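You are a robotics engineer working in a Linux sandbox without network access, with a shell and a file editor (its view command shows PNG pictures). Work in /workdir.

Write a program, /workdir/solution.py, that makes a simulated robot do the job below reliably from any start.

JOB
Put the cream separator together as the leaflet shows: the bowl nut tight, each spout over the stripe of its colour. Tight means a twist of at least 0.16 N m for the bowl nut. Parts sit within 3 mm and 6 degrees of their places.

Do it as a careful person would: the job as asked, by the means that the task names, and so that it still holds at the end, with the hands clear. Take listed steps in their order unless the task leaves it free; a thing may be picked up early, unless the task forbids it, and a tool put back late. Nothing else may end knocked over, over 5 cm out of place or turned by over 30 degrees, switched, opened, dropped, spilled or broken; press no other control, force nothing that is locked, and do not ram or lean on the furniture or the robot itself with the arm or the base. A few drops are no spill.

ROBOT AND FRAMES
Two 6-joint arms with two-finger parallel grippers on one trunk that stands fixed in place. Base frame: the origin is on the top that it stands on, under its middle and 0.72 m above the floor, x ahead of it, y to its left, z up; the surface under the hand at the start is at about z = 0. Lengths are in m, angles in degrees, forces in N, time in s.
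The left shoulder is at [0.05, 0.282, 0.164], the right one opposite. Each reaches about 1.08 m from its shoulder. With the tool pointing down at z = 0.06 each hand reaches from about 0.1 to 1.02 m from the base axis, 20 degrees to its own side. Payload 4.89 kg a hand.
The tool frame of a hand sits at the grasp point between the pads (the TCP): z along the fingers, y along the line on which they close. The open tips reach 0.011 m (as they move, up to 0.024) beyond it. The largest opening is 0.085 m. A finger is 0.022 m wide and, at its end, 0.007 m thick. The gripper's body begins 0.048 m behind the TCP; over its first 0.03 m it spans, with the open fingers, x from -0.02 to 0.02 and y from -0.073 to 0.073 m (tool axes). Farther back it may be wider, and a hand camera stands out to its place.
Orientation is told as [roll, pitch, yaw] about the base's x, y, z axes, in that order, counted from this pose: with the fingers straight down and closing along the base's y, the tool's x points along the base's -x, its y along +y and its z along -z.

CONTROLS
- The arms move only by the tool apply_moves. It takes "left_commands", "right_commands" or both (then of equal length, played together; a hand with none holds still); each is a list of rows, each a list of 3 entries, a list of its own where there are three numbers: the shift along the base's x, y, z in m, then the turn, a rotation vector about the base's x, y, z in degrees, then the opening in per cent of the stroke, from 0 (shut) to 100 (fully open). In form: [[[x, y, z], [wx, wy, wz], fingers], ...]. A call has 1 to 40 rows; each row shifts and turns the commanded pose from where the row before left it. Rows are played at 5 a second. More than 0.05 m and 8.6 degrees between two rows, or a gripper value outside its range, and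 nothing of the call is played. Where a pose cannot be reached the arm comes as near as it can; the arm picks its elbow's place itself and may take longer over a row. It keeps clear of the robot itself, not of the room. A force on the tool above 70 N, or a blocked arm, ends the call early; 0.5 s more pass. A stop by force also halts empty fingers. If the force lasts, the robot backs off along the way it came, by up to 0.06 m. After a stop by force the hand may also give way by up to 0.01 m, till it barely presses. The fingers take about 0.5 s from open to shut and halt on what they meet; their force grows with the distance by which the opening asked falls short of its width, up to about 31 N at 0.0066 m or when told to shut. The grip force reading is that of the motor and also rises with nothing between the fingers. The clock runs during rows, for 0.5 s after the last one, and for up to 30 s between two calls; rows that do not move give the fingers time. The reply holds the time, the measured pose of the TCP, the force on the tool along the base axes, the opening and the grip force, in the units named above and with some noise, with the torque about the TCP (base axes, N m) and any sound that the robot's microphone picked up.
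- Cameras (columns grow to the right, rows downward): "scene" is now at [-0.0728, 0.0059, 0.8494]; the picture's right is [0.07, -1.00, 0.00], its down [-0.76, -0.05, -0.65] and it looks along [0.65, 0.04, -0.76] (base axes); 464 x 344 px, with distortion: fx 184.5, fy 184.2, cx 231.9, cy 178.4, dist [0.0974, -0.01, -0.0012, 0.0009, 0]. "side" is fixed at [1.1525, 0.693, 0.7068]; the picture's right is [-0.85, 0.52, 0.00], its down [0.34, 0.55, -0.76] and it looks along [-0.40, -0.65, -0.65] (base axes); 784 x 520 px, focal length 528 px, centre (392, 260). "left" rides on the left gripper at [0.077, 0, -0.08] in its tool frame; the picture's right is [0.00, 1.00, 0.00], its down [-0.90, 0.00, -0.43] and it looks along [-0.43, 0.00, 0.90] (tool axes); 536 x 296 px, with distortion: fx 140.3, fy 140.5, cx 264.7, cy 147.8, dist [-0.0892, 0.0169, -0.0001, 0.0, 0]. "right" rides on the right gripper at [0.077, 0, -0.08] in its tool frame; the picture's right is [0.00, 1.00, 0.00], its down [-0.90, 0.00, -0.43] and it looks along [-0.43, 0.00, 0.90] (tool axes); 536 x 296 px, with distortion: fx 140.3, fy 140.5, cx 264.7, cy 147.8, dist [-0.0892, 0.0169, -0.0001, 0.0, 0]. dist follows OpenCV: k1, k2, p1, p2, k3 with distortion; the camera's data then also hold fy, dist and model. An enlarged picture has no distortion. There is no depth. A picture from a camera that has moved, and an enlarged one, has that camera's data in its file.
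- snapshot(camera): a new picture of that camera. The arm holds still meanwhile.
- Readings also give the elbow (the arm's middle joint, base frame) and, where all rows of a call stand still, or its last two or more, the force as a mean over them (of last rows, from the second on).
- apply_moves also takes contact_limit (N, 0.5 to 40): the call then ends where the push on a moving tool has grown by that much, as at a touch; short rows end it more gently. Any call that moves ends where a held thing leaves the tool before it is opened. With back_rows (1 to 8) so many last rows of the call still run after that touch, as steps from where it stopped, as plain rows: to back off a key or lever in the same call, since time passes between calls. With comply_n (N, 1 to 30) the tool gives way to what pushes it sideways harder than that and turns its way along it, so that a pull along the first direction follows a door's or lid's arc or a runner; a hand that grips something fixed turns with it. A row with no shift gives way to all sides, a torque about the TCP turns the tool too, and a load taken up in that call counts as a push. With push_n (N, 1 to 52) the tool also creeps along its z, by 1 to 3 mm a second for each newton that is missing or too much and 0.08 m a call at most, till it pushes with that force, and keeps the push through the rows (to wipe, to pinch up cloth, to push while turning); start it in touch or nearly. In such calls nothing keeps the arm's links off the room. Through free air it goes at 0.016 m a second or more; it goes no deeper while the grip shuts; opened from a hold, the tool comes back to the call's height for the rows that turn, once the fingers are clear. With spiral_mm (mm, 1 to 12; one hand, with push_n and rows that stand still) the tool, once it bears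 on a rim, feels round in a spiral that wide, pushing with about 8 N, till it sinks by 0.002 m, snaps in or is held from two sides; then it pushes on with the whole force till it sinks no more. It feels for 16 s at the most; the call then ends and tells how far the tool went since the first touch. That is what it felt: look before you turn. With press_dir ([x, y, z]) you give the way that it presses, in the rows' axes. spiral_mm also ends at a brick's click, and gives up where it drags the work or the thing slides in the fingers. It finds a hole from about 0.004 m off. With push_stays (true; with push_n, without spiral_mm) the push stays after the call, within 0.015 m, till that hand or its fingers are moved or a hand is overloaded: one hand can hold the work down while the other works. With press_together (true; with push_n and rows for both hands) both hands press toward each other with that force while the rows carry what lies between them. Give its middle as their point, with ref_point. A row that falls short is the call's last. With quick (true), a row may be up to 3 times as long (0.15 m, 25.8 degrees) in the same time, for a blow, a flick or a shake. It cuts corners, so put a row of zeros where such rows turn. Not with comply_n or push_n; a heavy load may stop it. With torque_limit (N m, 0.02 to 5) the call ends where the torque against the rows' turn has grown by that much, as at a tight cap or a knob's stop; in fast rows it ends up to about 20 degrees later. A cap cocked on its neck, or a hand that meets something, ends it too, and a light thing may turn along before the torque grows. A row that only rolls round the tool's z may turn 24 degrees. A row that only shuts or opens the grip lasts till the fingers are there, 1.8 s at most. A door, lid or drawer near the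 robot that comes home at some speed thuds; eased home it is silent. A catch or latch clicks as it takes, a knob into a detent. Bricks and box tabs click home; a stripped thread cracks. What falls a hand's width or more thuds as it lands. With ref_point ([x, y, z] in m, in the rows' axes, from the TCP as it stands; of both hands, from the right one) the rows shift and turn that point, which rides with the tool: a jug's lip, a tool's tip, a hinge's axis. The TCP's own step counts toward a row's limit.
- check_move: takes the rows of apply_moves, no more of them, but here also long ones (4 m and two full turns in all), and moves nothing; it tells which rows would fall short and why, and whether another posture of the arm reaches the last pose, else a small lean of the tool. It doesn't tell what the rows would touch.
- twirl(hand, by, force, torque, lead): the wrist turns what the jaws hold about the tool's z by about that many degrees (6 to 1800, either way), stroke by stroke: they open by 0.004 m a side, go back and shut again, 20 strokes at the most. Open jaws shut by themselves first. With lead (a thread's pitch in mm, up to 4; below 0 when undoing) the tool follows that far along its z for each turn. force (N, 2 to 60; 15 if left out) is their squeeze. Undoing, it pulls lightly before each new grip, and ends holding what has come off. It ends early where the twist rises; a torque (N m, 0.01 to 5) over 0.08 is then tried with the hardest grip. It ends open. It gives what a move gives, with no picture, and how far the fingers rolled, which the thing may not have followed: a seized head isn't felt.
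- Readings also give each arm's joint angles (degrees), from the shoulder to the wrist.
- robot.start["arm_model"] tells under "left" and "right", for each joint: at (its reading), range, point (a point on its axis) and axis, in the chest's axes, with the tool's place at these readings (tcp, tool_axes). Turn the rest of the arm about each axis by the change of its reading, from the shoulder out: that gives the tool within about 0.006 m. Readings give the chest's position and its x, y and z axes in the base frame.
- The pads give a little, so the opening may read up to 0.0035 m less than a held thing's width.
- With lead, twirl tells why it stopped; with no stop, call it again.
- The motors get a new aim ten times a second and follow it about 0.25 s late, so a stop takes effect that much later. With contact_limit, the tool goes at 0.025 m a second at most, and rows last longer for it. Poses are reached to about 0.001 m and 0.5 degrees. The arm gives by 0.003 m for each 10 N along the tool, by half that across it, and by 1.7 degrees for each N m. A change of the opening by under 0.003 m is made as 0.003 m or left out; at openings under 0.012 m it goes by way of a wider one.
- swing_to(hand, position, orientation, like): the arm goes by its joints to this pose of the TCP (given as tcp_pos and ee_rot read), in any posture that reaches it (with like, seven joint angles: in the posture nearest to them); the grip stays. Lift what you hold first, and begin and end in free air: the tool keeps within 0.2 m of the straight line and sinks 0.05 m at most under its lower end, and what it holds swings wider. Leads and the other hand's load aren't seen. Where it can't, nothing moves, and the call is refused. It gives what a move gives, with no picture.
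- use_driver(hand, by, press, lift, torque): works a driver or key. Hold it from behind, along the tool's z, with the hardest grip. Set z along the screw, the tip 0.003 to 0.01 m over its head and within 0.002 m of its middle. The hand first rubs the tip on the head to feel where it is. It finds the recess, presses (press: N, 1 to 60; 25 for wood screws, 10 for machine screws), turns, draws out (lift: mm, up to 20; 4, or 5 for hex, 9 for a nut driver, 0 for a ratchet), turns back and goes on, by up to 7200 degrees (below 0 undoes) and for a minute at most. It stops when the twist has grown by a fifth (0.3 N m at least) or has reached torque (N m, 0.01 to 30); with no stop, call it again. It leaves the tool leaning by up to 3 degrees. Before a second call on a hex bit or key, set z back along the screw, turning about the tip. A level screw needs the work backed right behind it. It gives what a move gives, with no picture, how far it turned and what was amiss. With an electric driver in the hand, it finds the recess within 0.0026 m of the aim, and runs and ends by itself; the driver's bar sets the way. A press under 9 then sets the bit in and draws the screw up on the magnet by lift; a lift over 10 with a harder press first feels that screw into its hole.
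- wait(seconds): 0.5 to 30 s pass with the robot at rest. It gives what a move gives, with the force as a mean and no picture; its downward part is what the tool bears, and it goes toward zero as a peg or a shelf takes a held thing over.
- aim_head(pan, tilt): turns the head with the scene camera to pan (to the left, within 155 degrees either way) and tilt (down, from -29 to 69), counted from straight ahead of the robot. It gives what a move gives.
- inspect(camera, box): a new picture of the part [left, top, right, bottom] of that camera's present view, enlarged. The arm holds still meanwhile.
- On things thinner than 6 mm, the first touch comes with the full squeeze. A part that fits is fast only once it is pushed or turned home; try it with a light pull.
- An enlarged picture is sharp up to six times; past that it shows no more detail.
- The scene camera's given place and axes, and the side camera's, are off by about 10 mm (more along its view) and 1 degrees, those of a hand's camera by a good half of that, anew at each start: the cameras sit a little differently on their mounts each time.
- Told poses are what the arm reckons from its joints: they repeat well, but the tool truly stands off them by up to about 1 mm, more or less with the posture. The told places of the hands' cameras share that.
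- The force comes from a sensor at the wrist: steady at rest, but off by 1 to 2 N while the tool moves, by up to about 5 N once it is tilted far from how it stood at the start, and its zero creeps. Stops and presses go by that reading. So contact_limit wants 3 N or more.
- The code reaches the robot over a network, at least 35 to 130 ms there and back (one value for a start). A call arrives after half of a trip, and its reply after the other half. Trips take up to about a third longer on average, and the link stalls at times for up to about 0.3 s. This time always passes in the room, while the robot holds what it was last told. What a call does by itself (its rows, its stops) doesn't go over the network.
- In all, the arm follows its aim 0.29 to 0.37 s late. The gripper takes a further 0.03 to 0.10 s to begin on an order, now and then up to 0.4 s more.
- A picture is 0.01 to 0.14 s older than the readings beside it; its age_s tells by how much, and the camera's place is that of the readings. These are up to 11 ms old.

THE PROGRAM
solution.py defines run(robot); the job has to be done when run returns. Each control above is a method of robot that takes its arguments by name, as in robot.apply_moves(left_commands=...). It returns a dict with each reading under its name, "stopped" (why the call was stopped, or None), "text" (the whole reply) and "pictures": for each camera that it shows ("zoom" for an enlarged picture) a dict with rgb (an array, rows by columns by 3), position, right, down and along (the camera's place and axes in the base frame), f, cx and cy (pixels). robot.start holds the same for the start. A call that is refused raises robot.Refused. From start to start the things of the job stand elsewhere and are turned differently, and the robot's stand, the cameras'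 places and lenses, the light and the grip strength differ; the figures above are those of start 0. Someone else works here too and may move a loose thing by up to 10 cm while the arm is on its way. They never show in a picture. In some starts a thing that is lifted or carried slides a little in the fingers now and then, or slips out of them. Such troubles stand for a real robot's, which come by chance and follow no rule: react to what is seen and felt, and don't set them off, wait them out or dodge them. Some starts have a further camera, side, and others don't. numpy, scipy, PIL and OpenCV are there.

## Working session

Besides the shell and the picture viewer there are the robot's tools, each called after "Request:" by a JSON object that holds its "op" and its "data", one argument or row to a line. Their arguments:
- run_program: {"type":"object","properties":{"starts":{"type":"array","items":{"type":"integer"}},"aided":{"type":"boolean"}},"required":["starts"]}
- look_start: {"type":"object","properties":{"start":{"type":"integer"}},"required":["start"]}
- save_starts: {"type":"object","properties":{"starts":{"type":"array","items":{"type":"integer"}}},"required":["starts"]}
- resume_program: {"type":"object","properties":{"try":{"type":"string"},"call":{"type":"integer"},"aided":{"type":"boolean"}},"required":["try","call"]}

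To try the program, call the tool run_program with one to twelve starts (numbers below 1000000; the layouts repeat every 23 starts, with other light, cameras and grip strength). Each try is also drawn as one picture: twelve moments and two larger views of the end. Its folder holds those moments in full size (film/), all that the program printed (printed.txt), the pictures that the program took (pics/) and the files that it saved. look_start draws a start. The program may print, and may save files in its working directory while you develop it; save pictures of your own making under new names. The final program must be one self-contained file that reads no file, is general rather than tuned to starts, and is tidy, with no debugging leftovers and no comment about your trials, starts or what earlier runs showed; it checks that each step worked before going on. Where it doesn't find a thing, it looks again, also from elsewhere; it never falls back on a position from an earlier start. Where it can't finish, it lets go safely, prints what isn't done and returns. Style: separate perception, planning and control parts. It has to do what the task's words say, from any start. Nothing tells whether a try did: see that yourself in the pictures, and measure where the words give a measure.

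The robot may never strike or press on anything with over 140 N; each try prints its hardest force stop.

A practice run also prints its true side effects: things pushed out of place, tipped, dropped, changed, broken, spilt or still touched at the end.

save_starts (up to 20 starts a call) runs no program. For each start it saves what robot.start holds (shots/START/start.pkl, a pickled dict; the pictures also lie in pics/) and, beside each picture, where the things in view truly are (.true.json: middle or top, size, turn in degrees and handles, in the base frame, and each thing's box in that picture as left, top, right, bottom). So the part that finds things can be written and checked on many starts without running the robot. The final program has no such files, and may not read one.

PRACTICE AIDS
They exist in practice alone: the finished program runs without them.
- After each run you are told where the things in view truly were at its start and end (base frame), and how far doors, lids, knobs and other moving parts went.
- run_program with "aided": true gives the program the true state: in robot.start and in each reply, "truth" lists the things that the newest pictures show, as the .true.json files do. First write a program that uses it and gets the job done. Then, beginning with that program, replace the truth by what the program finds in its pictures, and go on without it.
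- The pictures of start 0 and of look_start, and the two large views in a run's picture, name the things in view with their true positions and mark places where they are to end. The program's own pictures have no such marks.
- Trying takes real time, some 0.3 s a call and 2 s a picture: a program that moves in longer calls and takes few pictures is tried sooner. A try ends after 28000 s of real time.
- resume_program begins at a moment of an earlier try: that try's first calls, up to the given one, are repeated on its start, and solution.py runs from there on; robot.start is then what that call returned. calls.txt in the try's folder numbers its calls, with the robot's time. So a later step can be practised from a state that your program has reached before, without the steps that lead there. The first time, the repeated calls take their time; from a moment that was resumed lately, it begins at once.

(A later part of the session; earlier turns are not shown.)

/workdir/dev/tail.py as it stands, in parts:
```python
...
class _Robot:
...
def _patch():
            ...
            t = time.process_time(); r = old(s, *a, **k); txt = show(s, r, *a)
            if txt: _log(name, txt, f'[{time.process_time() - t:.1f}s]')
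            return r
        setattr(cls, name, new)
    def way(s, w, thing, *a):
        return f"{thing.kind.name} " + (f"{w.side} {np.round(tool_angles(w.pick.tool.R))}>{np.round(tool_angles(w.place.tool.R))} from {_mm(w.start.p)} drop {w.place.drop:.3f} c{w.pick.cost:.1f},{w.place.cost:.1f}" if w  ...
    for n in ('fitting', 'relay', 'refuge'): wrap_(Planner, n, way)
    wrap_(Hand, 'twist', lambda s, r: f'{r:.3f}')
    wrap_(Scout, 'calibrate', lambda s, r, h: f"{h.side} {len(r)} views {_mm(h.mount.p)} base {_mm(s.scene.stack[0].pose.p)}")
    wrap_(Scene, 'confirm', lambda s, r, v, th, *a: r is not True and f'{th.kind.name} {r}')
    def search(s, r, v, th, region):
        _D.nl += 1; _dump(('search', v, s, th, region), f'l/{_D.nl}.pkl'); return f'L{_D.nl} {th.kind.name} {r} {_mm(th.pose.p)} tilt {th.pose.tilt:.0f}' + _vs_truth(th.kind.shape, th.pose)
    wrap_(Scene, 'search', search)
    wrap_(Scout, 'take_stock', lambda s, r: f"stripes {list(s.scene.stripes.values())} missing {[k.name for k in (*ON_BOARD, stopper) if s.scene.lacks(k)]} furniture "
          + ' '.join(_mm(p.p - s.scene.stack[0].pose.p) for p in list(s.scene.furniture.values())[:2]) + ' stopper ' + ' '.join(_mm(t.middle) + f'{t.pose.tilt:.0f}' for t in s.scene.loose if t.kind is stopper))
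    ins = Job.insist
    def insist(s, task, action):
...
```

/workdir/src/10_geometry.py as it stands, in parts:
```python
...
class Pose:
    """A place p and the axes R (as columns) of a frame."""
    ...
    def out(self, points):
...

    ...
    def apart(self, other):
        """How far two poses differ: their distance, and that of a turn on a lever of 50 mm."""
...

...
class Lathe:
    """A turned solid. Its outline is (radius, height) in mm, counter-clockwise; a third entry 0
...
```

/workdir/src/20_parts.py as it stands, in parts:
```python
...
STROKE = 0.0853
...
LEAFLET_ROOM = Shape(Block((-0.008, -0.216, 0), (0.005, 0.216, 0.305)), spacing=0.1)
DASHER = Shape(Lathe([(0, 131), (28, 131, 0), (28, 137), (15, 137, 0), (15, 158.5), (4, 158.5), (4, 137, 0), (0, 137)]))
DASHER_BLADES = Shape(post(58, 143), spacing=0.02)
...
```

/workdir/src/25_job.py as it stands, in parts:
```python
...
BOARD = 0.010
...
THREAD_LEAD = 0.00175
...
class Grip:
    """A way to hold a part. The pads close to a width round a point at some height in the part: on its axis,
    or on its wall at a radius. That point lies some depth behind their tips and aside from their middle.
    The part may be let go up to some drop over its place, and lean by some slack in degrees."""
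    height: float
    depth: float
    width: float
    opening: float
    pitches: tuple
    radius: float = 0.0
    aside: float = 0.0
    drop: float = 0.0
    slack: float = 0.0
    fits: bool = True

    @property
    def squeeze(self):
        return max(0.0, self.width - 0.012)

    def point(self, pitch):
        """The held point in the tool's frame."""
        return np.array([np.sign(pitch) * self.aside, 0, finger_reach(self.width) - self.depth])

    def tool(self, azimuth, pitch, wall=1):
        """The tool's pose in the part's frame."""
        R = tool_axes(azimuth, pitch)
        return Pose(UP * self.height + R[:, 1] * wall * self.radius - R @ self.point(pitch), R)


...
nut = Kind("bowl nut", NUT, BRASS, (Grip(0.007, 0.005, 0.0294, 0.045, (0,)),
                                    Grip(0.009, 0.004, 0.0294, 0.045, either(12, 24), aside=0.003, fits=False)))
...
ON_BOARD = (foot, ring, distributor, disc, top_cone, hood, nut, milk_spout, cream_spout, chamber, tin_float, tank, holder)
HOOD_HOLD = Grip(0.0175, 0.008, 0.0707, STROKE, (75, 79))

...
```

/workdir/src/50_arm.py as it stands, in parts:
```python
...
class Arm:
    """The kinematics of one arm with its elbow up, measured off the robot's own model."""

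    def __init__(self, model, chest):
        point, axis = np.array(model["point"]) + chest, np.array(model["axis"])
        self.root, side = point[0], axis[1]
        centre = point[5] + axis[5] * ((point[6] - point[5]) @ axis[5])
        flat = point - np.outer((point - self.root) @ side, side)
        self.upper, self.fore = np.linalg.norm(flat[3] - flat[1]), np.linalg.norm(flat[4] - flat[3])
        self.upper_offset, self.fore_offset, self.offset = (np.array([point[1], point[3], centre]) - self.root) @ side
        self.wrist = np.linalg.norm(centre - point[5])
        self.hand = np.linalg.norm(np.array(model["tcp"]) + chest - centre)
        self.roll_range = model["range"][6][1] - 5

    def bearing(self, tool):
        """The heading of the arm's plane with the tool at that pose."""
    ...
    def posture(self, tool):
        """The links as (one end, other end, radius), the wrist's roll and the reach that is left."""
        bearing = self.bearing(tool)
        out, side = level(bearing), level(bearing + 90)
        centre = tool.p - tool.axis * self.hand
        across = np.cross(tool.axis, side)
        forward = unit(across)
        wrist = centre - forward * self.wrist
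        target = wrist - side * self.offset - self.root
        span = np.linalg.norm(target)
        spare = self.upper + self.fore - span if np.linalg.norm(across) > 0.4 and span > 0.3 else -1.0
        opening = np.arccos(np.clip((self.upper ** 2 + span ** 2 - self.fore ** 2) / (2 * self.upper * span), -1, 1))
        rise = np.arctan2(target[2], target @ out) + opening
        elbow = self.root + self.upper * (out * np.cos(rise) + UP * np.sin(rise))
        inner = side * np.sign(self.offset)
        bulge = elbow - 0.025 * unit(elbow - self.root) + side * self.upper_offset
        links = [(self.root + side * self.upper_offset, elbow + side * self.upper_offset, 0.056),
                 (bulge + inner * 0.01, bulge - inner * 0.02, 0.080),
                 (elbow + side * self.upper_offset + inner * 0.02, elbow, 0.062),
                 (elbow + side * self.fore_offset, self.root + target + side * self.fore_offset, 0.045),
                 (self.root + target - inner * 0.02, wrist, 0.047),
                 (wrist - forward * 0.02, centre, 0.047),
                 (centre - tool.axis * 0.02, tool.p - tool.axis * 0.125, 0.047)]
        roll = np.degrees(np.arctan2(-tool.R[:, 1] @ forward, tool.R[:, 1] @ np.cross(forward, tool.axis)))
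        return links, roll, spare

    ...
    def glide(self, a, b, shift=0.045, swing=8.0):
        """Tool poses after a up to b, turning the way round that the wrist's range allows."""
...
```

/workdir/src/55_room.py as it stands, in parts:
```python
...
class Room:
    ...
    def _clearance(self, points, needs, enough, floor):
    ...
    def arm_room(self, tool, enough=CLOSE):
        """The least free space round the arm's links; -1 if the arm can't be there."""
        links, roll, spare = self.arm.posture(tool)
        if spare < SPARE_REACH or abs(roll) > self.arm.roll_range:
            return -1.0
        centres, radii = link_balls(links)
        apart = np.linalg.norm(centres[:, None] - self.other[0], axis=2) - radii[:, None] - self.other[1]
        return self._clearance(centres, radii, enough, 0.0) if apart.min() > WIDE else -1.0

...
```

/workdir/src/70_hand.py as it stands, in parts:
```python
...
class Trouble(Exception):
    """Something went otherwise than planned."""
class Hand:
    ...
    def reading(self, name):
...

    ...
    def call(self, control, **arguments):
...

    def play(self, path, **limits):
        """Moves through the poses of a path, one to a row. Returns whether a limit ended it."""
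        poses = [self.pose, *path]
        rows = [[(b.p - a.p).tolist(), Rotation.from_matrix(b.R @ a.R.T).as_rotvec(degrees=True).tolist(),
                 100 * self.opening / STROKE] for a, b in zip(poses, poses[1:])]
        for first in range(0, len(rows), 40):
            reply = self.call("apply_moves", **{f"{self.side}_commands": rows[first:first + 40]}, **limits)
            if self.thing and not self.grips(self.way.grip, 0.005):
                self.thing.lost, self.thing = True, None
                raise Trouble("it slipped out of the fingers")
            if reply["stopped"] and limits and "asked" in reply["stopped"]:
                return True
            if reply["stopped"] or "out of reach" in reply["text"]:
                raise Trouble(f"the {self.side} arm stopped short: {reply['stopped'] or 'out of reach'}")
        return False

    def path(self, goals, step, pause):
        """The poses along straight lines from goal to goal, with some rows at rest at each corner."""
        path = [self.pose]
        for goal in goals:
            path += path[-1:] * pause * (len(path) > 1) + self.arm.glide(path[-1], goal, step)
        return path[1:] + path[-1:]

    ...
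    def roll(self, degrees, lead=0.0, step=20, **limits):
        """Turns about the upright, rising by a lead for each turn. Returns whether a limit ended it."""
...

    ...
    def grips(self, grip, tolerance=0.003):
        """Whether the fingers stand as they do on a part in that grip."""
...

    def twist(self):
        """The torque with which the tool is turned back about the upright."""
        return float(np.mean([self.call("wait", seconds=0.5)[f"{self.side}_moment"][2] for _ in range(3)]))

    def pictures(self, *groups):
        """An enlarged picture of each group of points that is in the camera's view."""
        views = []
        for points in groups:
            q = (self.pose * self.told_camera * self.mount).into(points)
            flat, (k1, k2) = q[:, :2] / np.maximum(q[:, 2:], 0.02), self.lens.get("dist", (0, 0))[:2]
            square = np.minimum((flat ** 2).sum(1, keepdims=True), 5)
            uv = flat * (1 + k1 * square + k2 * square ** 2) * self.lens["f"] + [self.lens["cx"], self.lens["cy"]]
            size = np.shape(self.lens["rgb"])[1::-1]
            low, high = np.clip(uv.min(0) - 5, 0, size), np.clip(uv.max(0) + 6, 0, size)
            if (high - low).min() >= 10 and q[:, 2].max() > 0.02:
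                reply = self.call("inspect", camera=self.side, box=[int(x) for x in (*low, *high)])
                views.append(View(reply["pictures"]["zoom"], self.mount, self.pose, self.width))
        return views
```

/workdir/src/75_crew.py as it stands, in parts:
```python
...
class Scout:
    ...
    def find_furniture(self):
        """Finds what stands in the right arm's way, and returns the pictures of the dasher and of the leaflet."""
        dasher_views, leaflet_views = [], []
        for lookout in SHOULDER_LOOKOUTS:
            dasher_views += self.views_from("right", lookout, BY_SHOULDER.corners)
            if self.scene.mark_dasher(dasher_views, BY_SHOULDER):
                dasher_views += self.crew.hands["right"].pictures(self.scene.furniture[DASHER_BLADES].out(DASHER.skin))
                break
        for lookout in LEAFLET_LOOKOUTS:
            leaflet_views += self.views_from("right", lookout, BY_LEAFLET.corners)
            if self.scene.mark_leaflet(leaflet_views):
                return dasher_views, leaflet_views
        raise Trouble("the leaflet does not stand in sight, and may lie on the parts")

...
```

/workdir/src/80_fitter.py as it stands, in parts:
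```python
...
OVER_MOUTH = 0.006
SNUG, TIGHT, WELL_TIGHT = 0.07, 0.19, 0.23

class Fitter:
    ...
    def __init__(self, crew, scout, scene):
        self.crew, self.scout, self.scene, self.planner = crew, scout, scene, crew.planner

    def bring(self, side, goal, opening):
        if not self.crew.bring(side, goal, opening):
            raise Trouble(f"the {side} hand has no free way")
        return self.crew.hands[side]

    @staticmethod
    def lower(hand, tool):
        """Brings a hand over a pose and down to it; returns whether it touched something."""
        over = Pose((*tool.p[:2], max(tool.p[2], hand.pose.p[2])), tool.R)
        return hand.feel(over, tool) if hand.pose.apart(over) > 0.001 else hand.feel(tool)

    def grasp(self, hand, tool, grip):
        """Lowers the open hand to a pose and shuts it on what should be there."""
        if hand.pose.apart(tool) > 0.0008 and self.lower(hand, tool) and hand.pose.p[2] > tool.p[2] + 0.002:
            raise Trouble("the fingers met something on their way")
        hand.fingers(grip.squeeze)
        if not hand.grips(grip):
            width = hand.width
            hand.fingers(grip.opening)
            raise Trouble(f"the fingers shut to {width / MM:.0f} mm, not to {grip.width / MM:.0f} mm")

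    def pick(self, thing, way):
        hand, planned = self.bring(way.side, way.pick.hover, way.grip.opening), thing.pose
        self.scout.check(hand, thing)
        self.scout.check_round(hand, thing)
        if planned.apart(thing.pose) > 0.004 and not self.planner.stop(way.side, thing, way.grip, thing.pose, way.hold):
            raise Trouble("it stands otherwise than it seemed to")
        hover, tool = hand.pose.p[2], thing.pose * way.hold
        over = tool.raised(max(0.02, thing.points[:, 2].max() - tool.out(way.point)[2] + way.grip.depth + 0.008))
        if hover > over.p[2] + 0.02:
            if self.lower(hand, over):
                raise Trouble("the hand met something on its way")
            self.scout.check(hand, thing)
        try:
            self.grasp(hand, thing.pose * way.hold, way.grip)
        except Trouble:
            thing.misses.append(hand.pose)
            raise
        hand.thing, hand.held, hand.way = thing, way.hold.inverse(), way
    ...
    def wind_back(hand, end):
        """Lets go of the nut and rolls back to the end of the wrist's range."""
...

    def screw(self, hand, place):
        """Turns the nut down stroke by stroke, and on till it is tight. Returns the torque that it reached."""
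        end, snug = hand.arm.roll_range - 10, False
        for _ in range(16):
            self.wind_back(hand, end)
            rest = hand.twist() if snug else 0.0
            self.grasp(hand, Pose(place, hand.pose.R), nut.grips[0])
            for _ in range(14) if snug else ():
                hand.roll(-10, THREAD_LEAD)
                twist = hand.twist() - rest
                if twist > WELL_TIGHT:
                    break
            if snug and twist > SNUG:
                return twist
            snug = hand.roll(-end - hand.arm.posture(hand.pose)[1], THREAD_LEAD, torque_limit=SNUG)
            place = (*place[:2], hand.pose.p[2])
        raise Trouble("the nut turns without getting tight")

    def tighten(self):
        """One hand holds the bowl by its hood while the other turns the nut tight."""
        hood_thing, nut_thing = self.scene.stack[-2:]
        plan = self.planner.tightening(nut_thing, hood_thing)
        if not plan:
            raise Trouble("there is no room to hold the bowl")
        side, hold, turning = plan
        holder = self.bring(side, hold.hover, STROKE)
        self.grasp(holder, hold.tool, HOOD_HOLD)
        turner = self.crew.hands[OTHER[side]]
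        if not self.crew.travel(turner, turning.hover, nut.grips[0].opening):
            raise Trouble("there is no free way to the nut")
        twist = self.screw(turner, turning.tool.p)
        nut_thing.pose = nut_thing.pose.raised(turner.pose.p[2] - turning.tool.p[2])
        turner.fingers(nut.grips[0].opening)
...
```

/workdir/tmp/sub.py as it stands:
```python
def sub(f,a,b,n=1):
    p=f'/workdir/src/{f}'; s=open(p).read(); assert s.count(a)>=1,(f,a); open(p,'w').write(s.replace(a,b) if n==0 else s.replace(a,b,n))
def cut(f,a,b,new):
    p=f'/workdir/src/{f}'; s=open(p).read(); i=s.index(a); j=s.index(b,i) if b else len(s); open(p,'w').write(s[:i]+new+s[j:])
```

View /workdir/tmp/a.png

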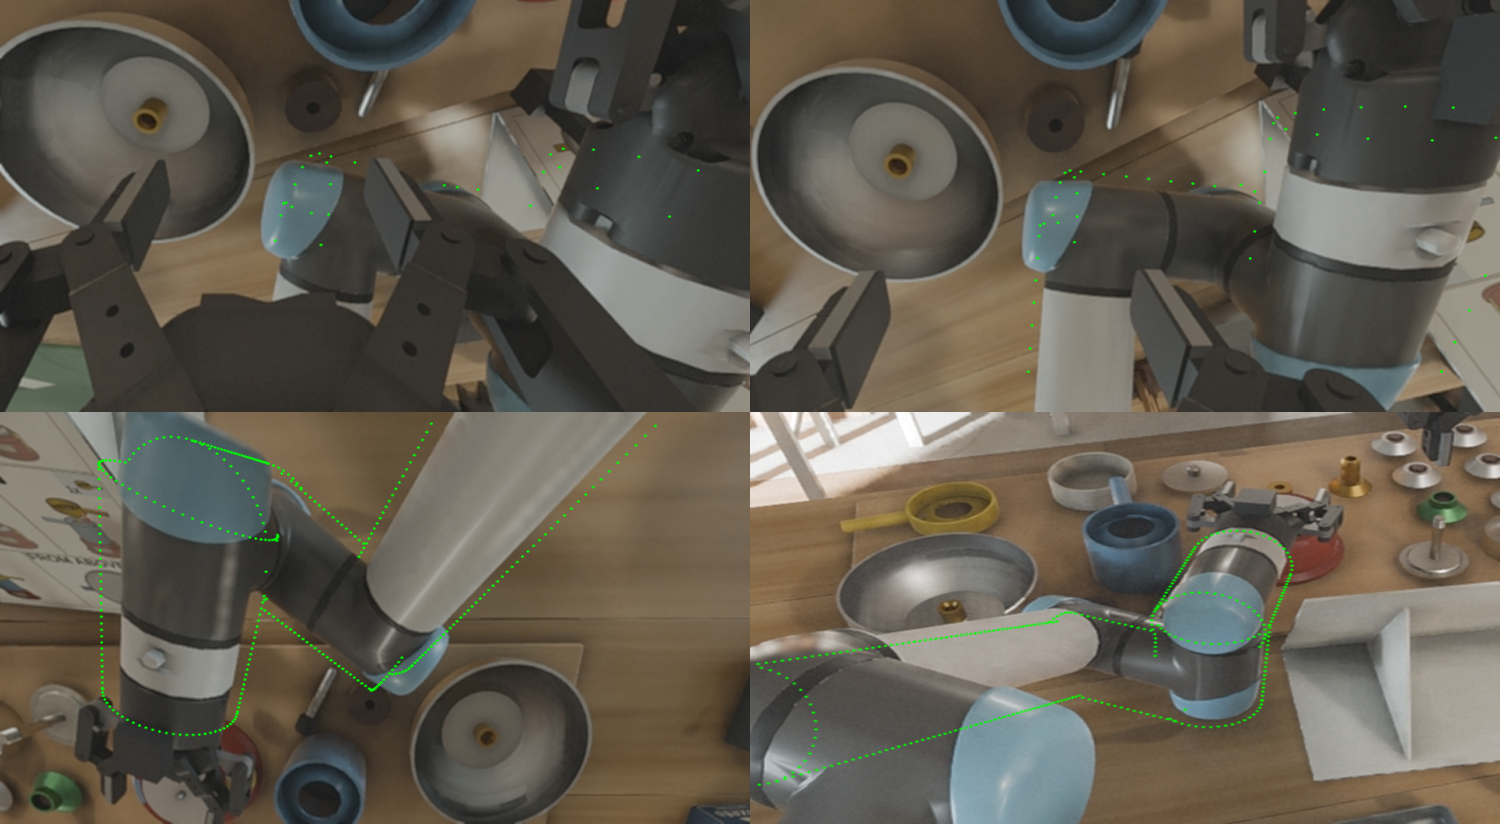

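```bash
cd /workdir && grep -m4 "leant" runs/020_start33/dev.txt | cut -c1-330
cat > tmp/ed.py <<'E'
exec(open('/workdir/tmp/sub.py').read())
sub('20_parts.py','Lathe([(0, 131), (28, 131, 0), (28, 137)','Lathe([(0, 135), (28, 135, 0), (28, 137)')
sub('75_crew.py','''                dasher_views += self.crew.hands["right"].pictures(self.scene.furniture[DASHER_BLADES].out(DASHER.skin))
''','')
sub('50_arm.py','''        self.roll_range = model["range"][6][1] - 5
''','''        self.roll_range = model["range"][6][1] - 5
        self.berth = 0.0
''')
sub('50_arm.py','''    """The kinematics of one arm with its elbow up, measured off the robot's own model."""''','''    """The kinematics of one arm with its elbow up, measured off the robot's own model. Its berth is
    the extra room that its links are given."""''')
sub('50_arm.py','''                 (elbow + side * self.fore_offset, self.root + target + side * self.fore_offset, 0.045),
''','''                 (elbow + side * self.fore_offset, cuff, 0.045),
                 (cuff, cuff, 0.066),
''')
sub('50_arm.py','''        links = [(self.root + side''','''        cuff = self.root + target + side * self.fore_offset
        links = [(self.root + side''')
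sub('55_room.py','return self._clearance(centres, radii, enough, 0.0) if','return self._clearance(centres, radii + self.arm.berth, enough, BOARD) if')
sub('25_job.py','STROKE, (75, 79))','STROKE, (75, 77))')
cut('70_hand.py','    def play(self','    def path(','''    def send(self, poses, **limits):
        rows = [[(b.p - a.p).tolist(), Rotation.from_matrix(b.R @ a.R.T).as_rotvec(degrees=True).tolist(),
                 100 * self.opening / STROKE] for a, b in zip(poses, poses[1:])]
        return self.call("apply_moves", **{f"{self.side}_commands": rows}, **limits)

    @property
    def leans(self):
        return any("leant" in line and self.side in line for line in self.readings["text"].splitlines())

    def shy_back(self, poses):
        """Goes back along the poses that the hand came by, and gives the arm a wider berth from now on."""
        reached = int(np.argmin([self.pose.apart(pose) for pose in poses]))
        self.send([self.pose, *(pose for a, b in zip([self.pose, *poses[reached::-1]], poses[reached::-1])
                                for pose in self.arm.glide(a, b))][:41])
        self.arm.berth += 0.005

    def play(self, path, **limits):
        """Moves through the poses of a path, one to a row. Returns whether a limit ended it."""
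        poses = [self.pose, *path]
        for first in range(0, len(path), 40):
            leant, stretch = self.leans, poses[first:first + 41]
            reply = self.send(stretch, **limits)
            if self.thing and not self.grips(self.way.grip, 0.005):
                self.thing.lost, self.thing = True, None
                raise Trouble("it slipped out of the fingers")
            if self.leans and not leant:
                self.shy_back(stretch)
                raise Trouble(f"the {self.side} arm brushed against something")
            if reply["stopped"] and limits and "asked" in reply["stopped"]:
                return True
            if reply["stopped"] or "out of reach" in reply["text"]:
                raise Trouble(f"the {self.side} arm stopped short: {reply['stopped'] or 'out of reach'}")
        return False

''')
cut('70_hand.py','    def twist(self)','    def pictures','''    @property
    def twist(self):
        """The torque with which the tool is turned back about the upright."""
        return float(self.reading("moment")[2])

''')
sub('80_fitter.py','SNUG, TIGHT, WELL_TIGHT = 0.07, 0.19, 0.23','SNUG, TIGHT, WELL_TIGHT = 0.07, 0.2, 0.38')
sub('80_fitter.py','''crew, scout, scene, crew.planner
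''','''crew, scout, scene, crew.planner
        self.snug = False
''')
cut('80_fitter.py','    def screw(','    def tighten','''    @staticmethod
    def draw_tight(hand, rest):
        """Turns a snug nut on by small steps, till it is well tight or the fingers slide on it. Returns the
        torque that two readings bear out."""
        twists = [0.0]
        while len(twists) < 24 and max(twists) < WELL_TIGHT and sum(twist > TIGHT for twist in twists) < 5:
            hand.roll(-10, THREAD_LEAD)
            twists.append(hand.twist - rest)
        hand.play([hand.pose])
        return sorted([*twists, hand.twist - rest])[-2]

    def screw(self, hand, place):
        """Turns the nut down stroke by stroke, and on till it is tight. Returns the torque that it reached."""
        end = hand.arm.roll_range - 10
        for _ in range(16):
            self.wind_back(hand, end)
            rest = hand.twist
            self.grasp(hand, Pose(place, hand.pose.R), nut.grips[0])
            twist = self.draw_tight(hand, (rest + hand.twist) / 2) if self.snug else 0.0
            if twist > TIGHT:
                return twist
            self.snug = twist > SNUG or hand.roll(-end - hand.arm.posture(hand.pose)[1], THREAD_LEAD, torque_limit=SNUG)
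            place = (*place[:2], hand.pose.p[2])
        raise Trouble("the nut turns without getting tight")

''')
E
python3 tmp/ed.py; sed -i "/wrap_(Hand, 'twist'/d" dev/tail.py; sed -i "s/    wrap_(Scout, 'calibrate'/    _dt = Fitter.draw_tight; Fitter.draw_tight = staticmethod(lambda h, rest: (lambda r: (_log('twist', f'{r:.3f}'), r)[1])(_dt(h, rest)))\n    wrap_(Scout, 'calibrate'/" dev/tail.py; cat tmp/t3.py dev/load.py
```

```text
  71  150.8     r 16 (622.8,-497.7,139.0) [-90.3 -48.2  -0.2] w14.8 F[-0.4, 2.6, 0.2] Mz-0.01  the right upper arm leant on something, up to 53 N
  74  155.4     r 18c (622.6,-497.1,66.1) [-90.  -47.7   0.4] w14.8 F[-0.1, 2.4, 0.3] Mz0.0  the right upper arm leant on something, up to 23 N
  76  157.4     r 6c (622.5,-497.6,44.5) [-89.8 -48.2  -0.2] w14.8 F[0.0, 2.2, -0.3] Mz0.01  the right upper arm leant on something, up to 16 N
  77  158.6     r 1 (622.5,-497.5,44.5) [-89.8 -48.2  -0.2] w5.7 F[-0.6, 2.2, -0.1] Mz-0.05  the right upper arm leant on something, up to 12 N
exec(open('/workdir/dev/off.py').read())
KN={k.name:k for k in (*ON_BOARD,stopper)}
def scene_of(s):
    d=pickle.load(open(f'tmp/scene{s}.pkl','rb')); sc=Scene(); sc.stack=[Thing(base,Pose(**d['base']))]
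    sc.loose=[Thing(KN[n],Pose(**p)) for n,p in d['loose'] if n!='stopper']; sc.mark_board(); sc.loose.append(Thing(stopper,Pose(**dict(d['loose'])['stopper'])))
    for t in sc.loose:
        if t.kind is not stopper: t.pose.p[2]=t.kind.height
        if t.kind.perch: sc.perches.append((t.kind.perch,Pose((*t.pose.p[:2],BOARD))))
    B=sc.stack[0].pose.p; B[2]=.01
    sc.furniture[LEAFLET_ROOM]=Pose(**d['leaf']); sc.furniture[DASHER_BLADES]=Pose(B*[1,1,0]+[-.515,-.17,0]); sc.stripes={milk_spout:270,cream_spout:90}
    return sc,Planner(sc,{h:Arm(d['model'][h],A(d['chest'])) for h in('left','right')})
def desc(p):
    a,b=tool_angles(p.pick.tool.R),tool_angles(p.place.tool.R); return f'{p.side[0]} y{a[0]:.0f}>{b[0]:.0f} p{a[1]:.0f}'+(f'>{b[1]:.0f}' if abs(a[1]-b[1])>2 else '')+f' c{p.pick.cost:.1f},{p.place.cost:.1f}'
if __name__=='__main__':
  for s in map(int,sys.argv[1:]):
    sc,pl=scene_of(s); out=[]; print('start',s,np.round(sc.stack[0].pose.p,3),'parks',[pl.room(h).roomy(PARKS[h],STROKE) for h in OTHER])
    for st in STEPS:
        t=time.time(); th=min((x for x in sc.loose if x.kind is st.kind),key=lambda x:gap(x.pose.p,sc.stack[0].pose.p)); txt=''
        p=pl.transfer(th,th.pose,sc.seat(st),st)
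        if not p:
            r=pl.relay(th,st)
            if r: txt='RELAY '+desc(r)+' then '; th.pose=squared(th.kind,r.goal); p=pl.transfer(th,th.pose,sc.seat(st),st)
        out.append(f'{st.kind.name.split()[-1]} {txt}{desc(p) if p else "NONE"} {time.time()-t:.0f}s')
        sc.loose.remove(th); th.pose=sc.seat(st); sc.stack.append(th)
        if st.screw:
            t=time.time(); b=pl.tightening(th,sc.stack[-2]); out.append(f'TIGHT {b and (b[0],np.round(tool_angles(b[1].tool.R)),np.round(b[1].hover.p-b[1].tool.p,2))} {time.time()-t:.0f}s'); th.pose=th.pose.raised(-NUT_RUN)
            t=time.time()
            for s2 in STEPS[len(sc.stack):]:
                x=sc.part(s2)
                if not pl.fitting(x,s2):
                    r=pl.relay(x,s2); out.append(f'EARLY {x.kind.name} {r and (desc(r),np.round(r.goal.p,2))}')
                    if r: x.pose=squared(x.kind,r.goal)
            out.append(f'ahead {time.time()-t:.0f}s')
    print('   ',' | '.join(out),flush=True)
import glob,pickle,sys
for _f in sorted(glob.glob('/workdir/src/*.py')): exec(compile(open(_f).read(),_f,'exec'))
```

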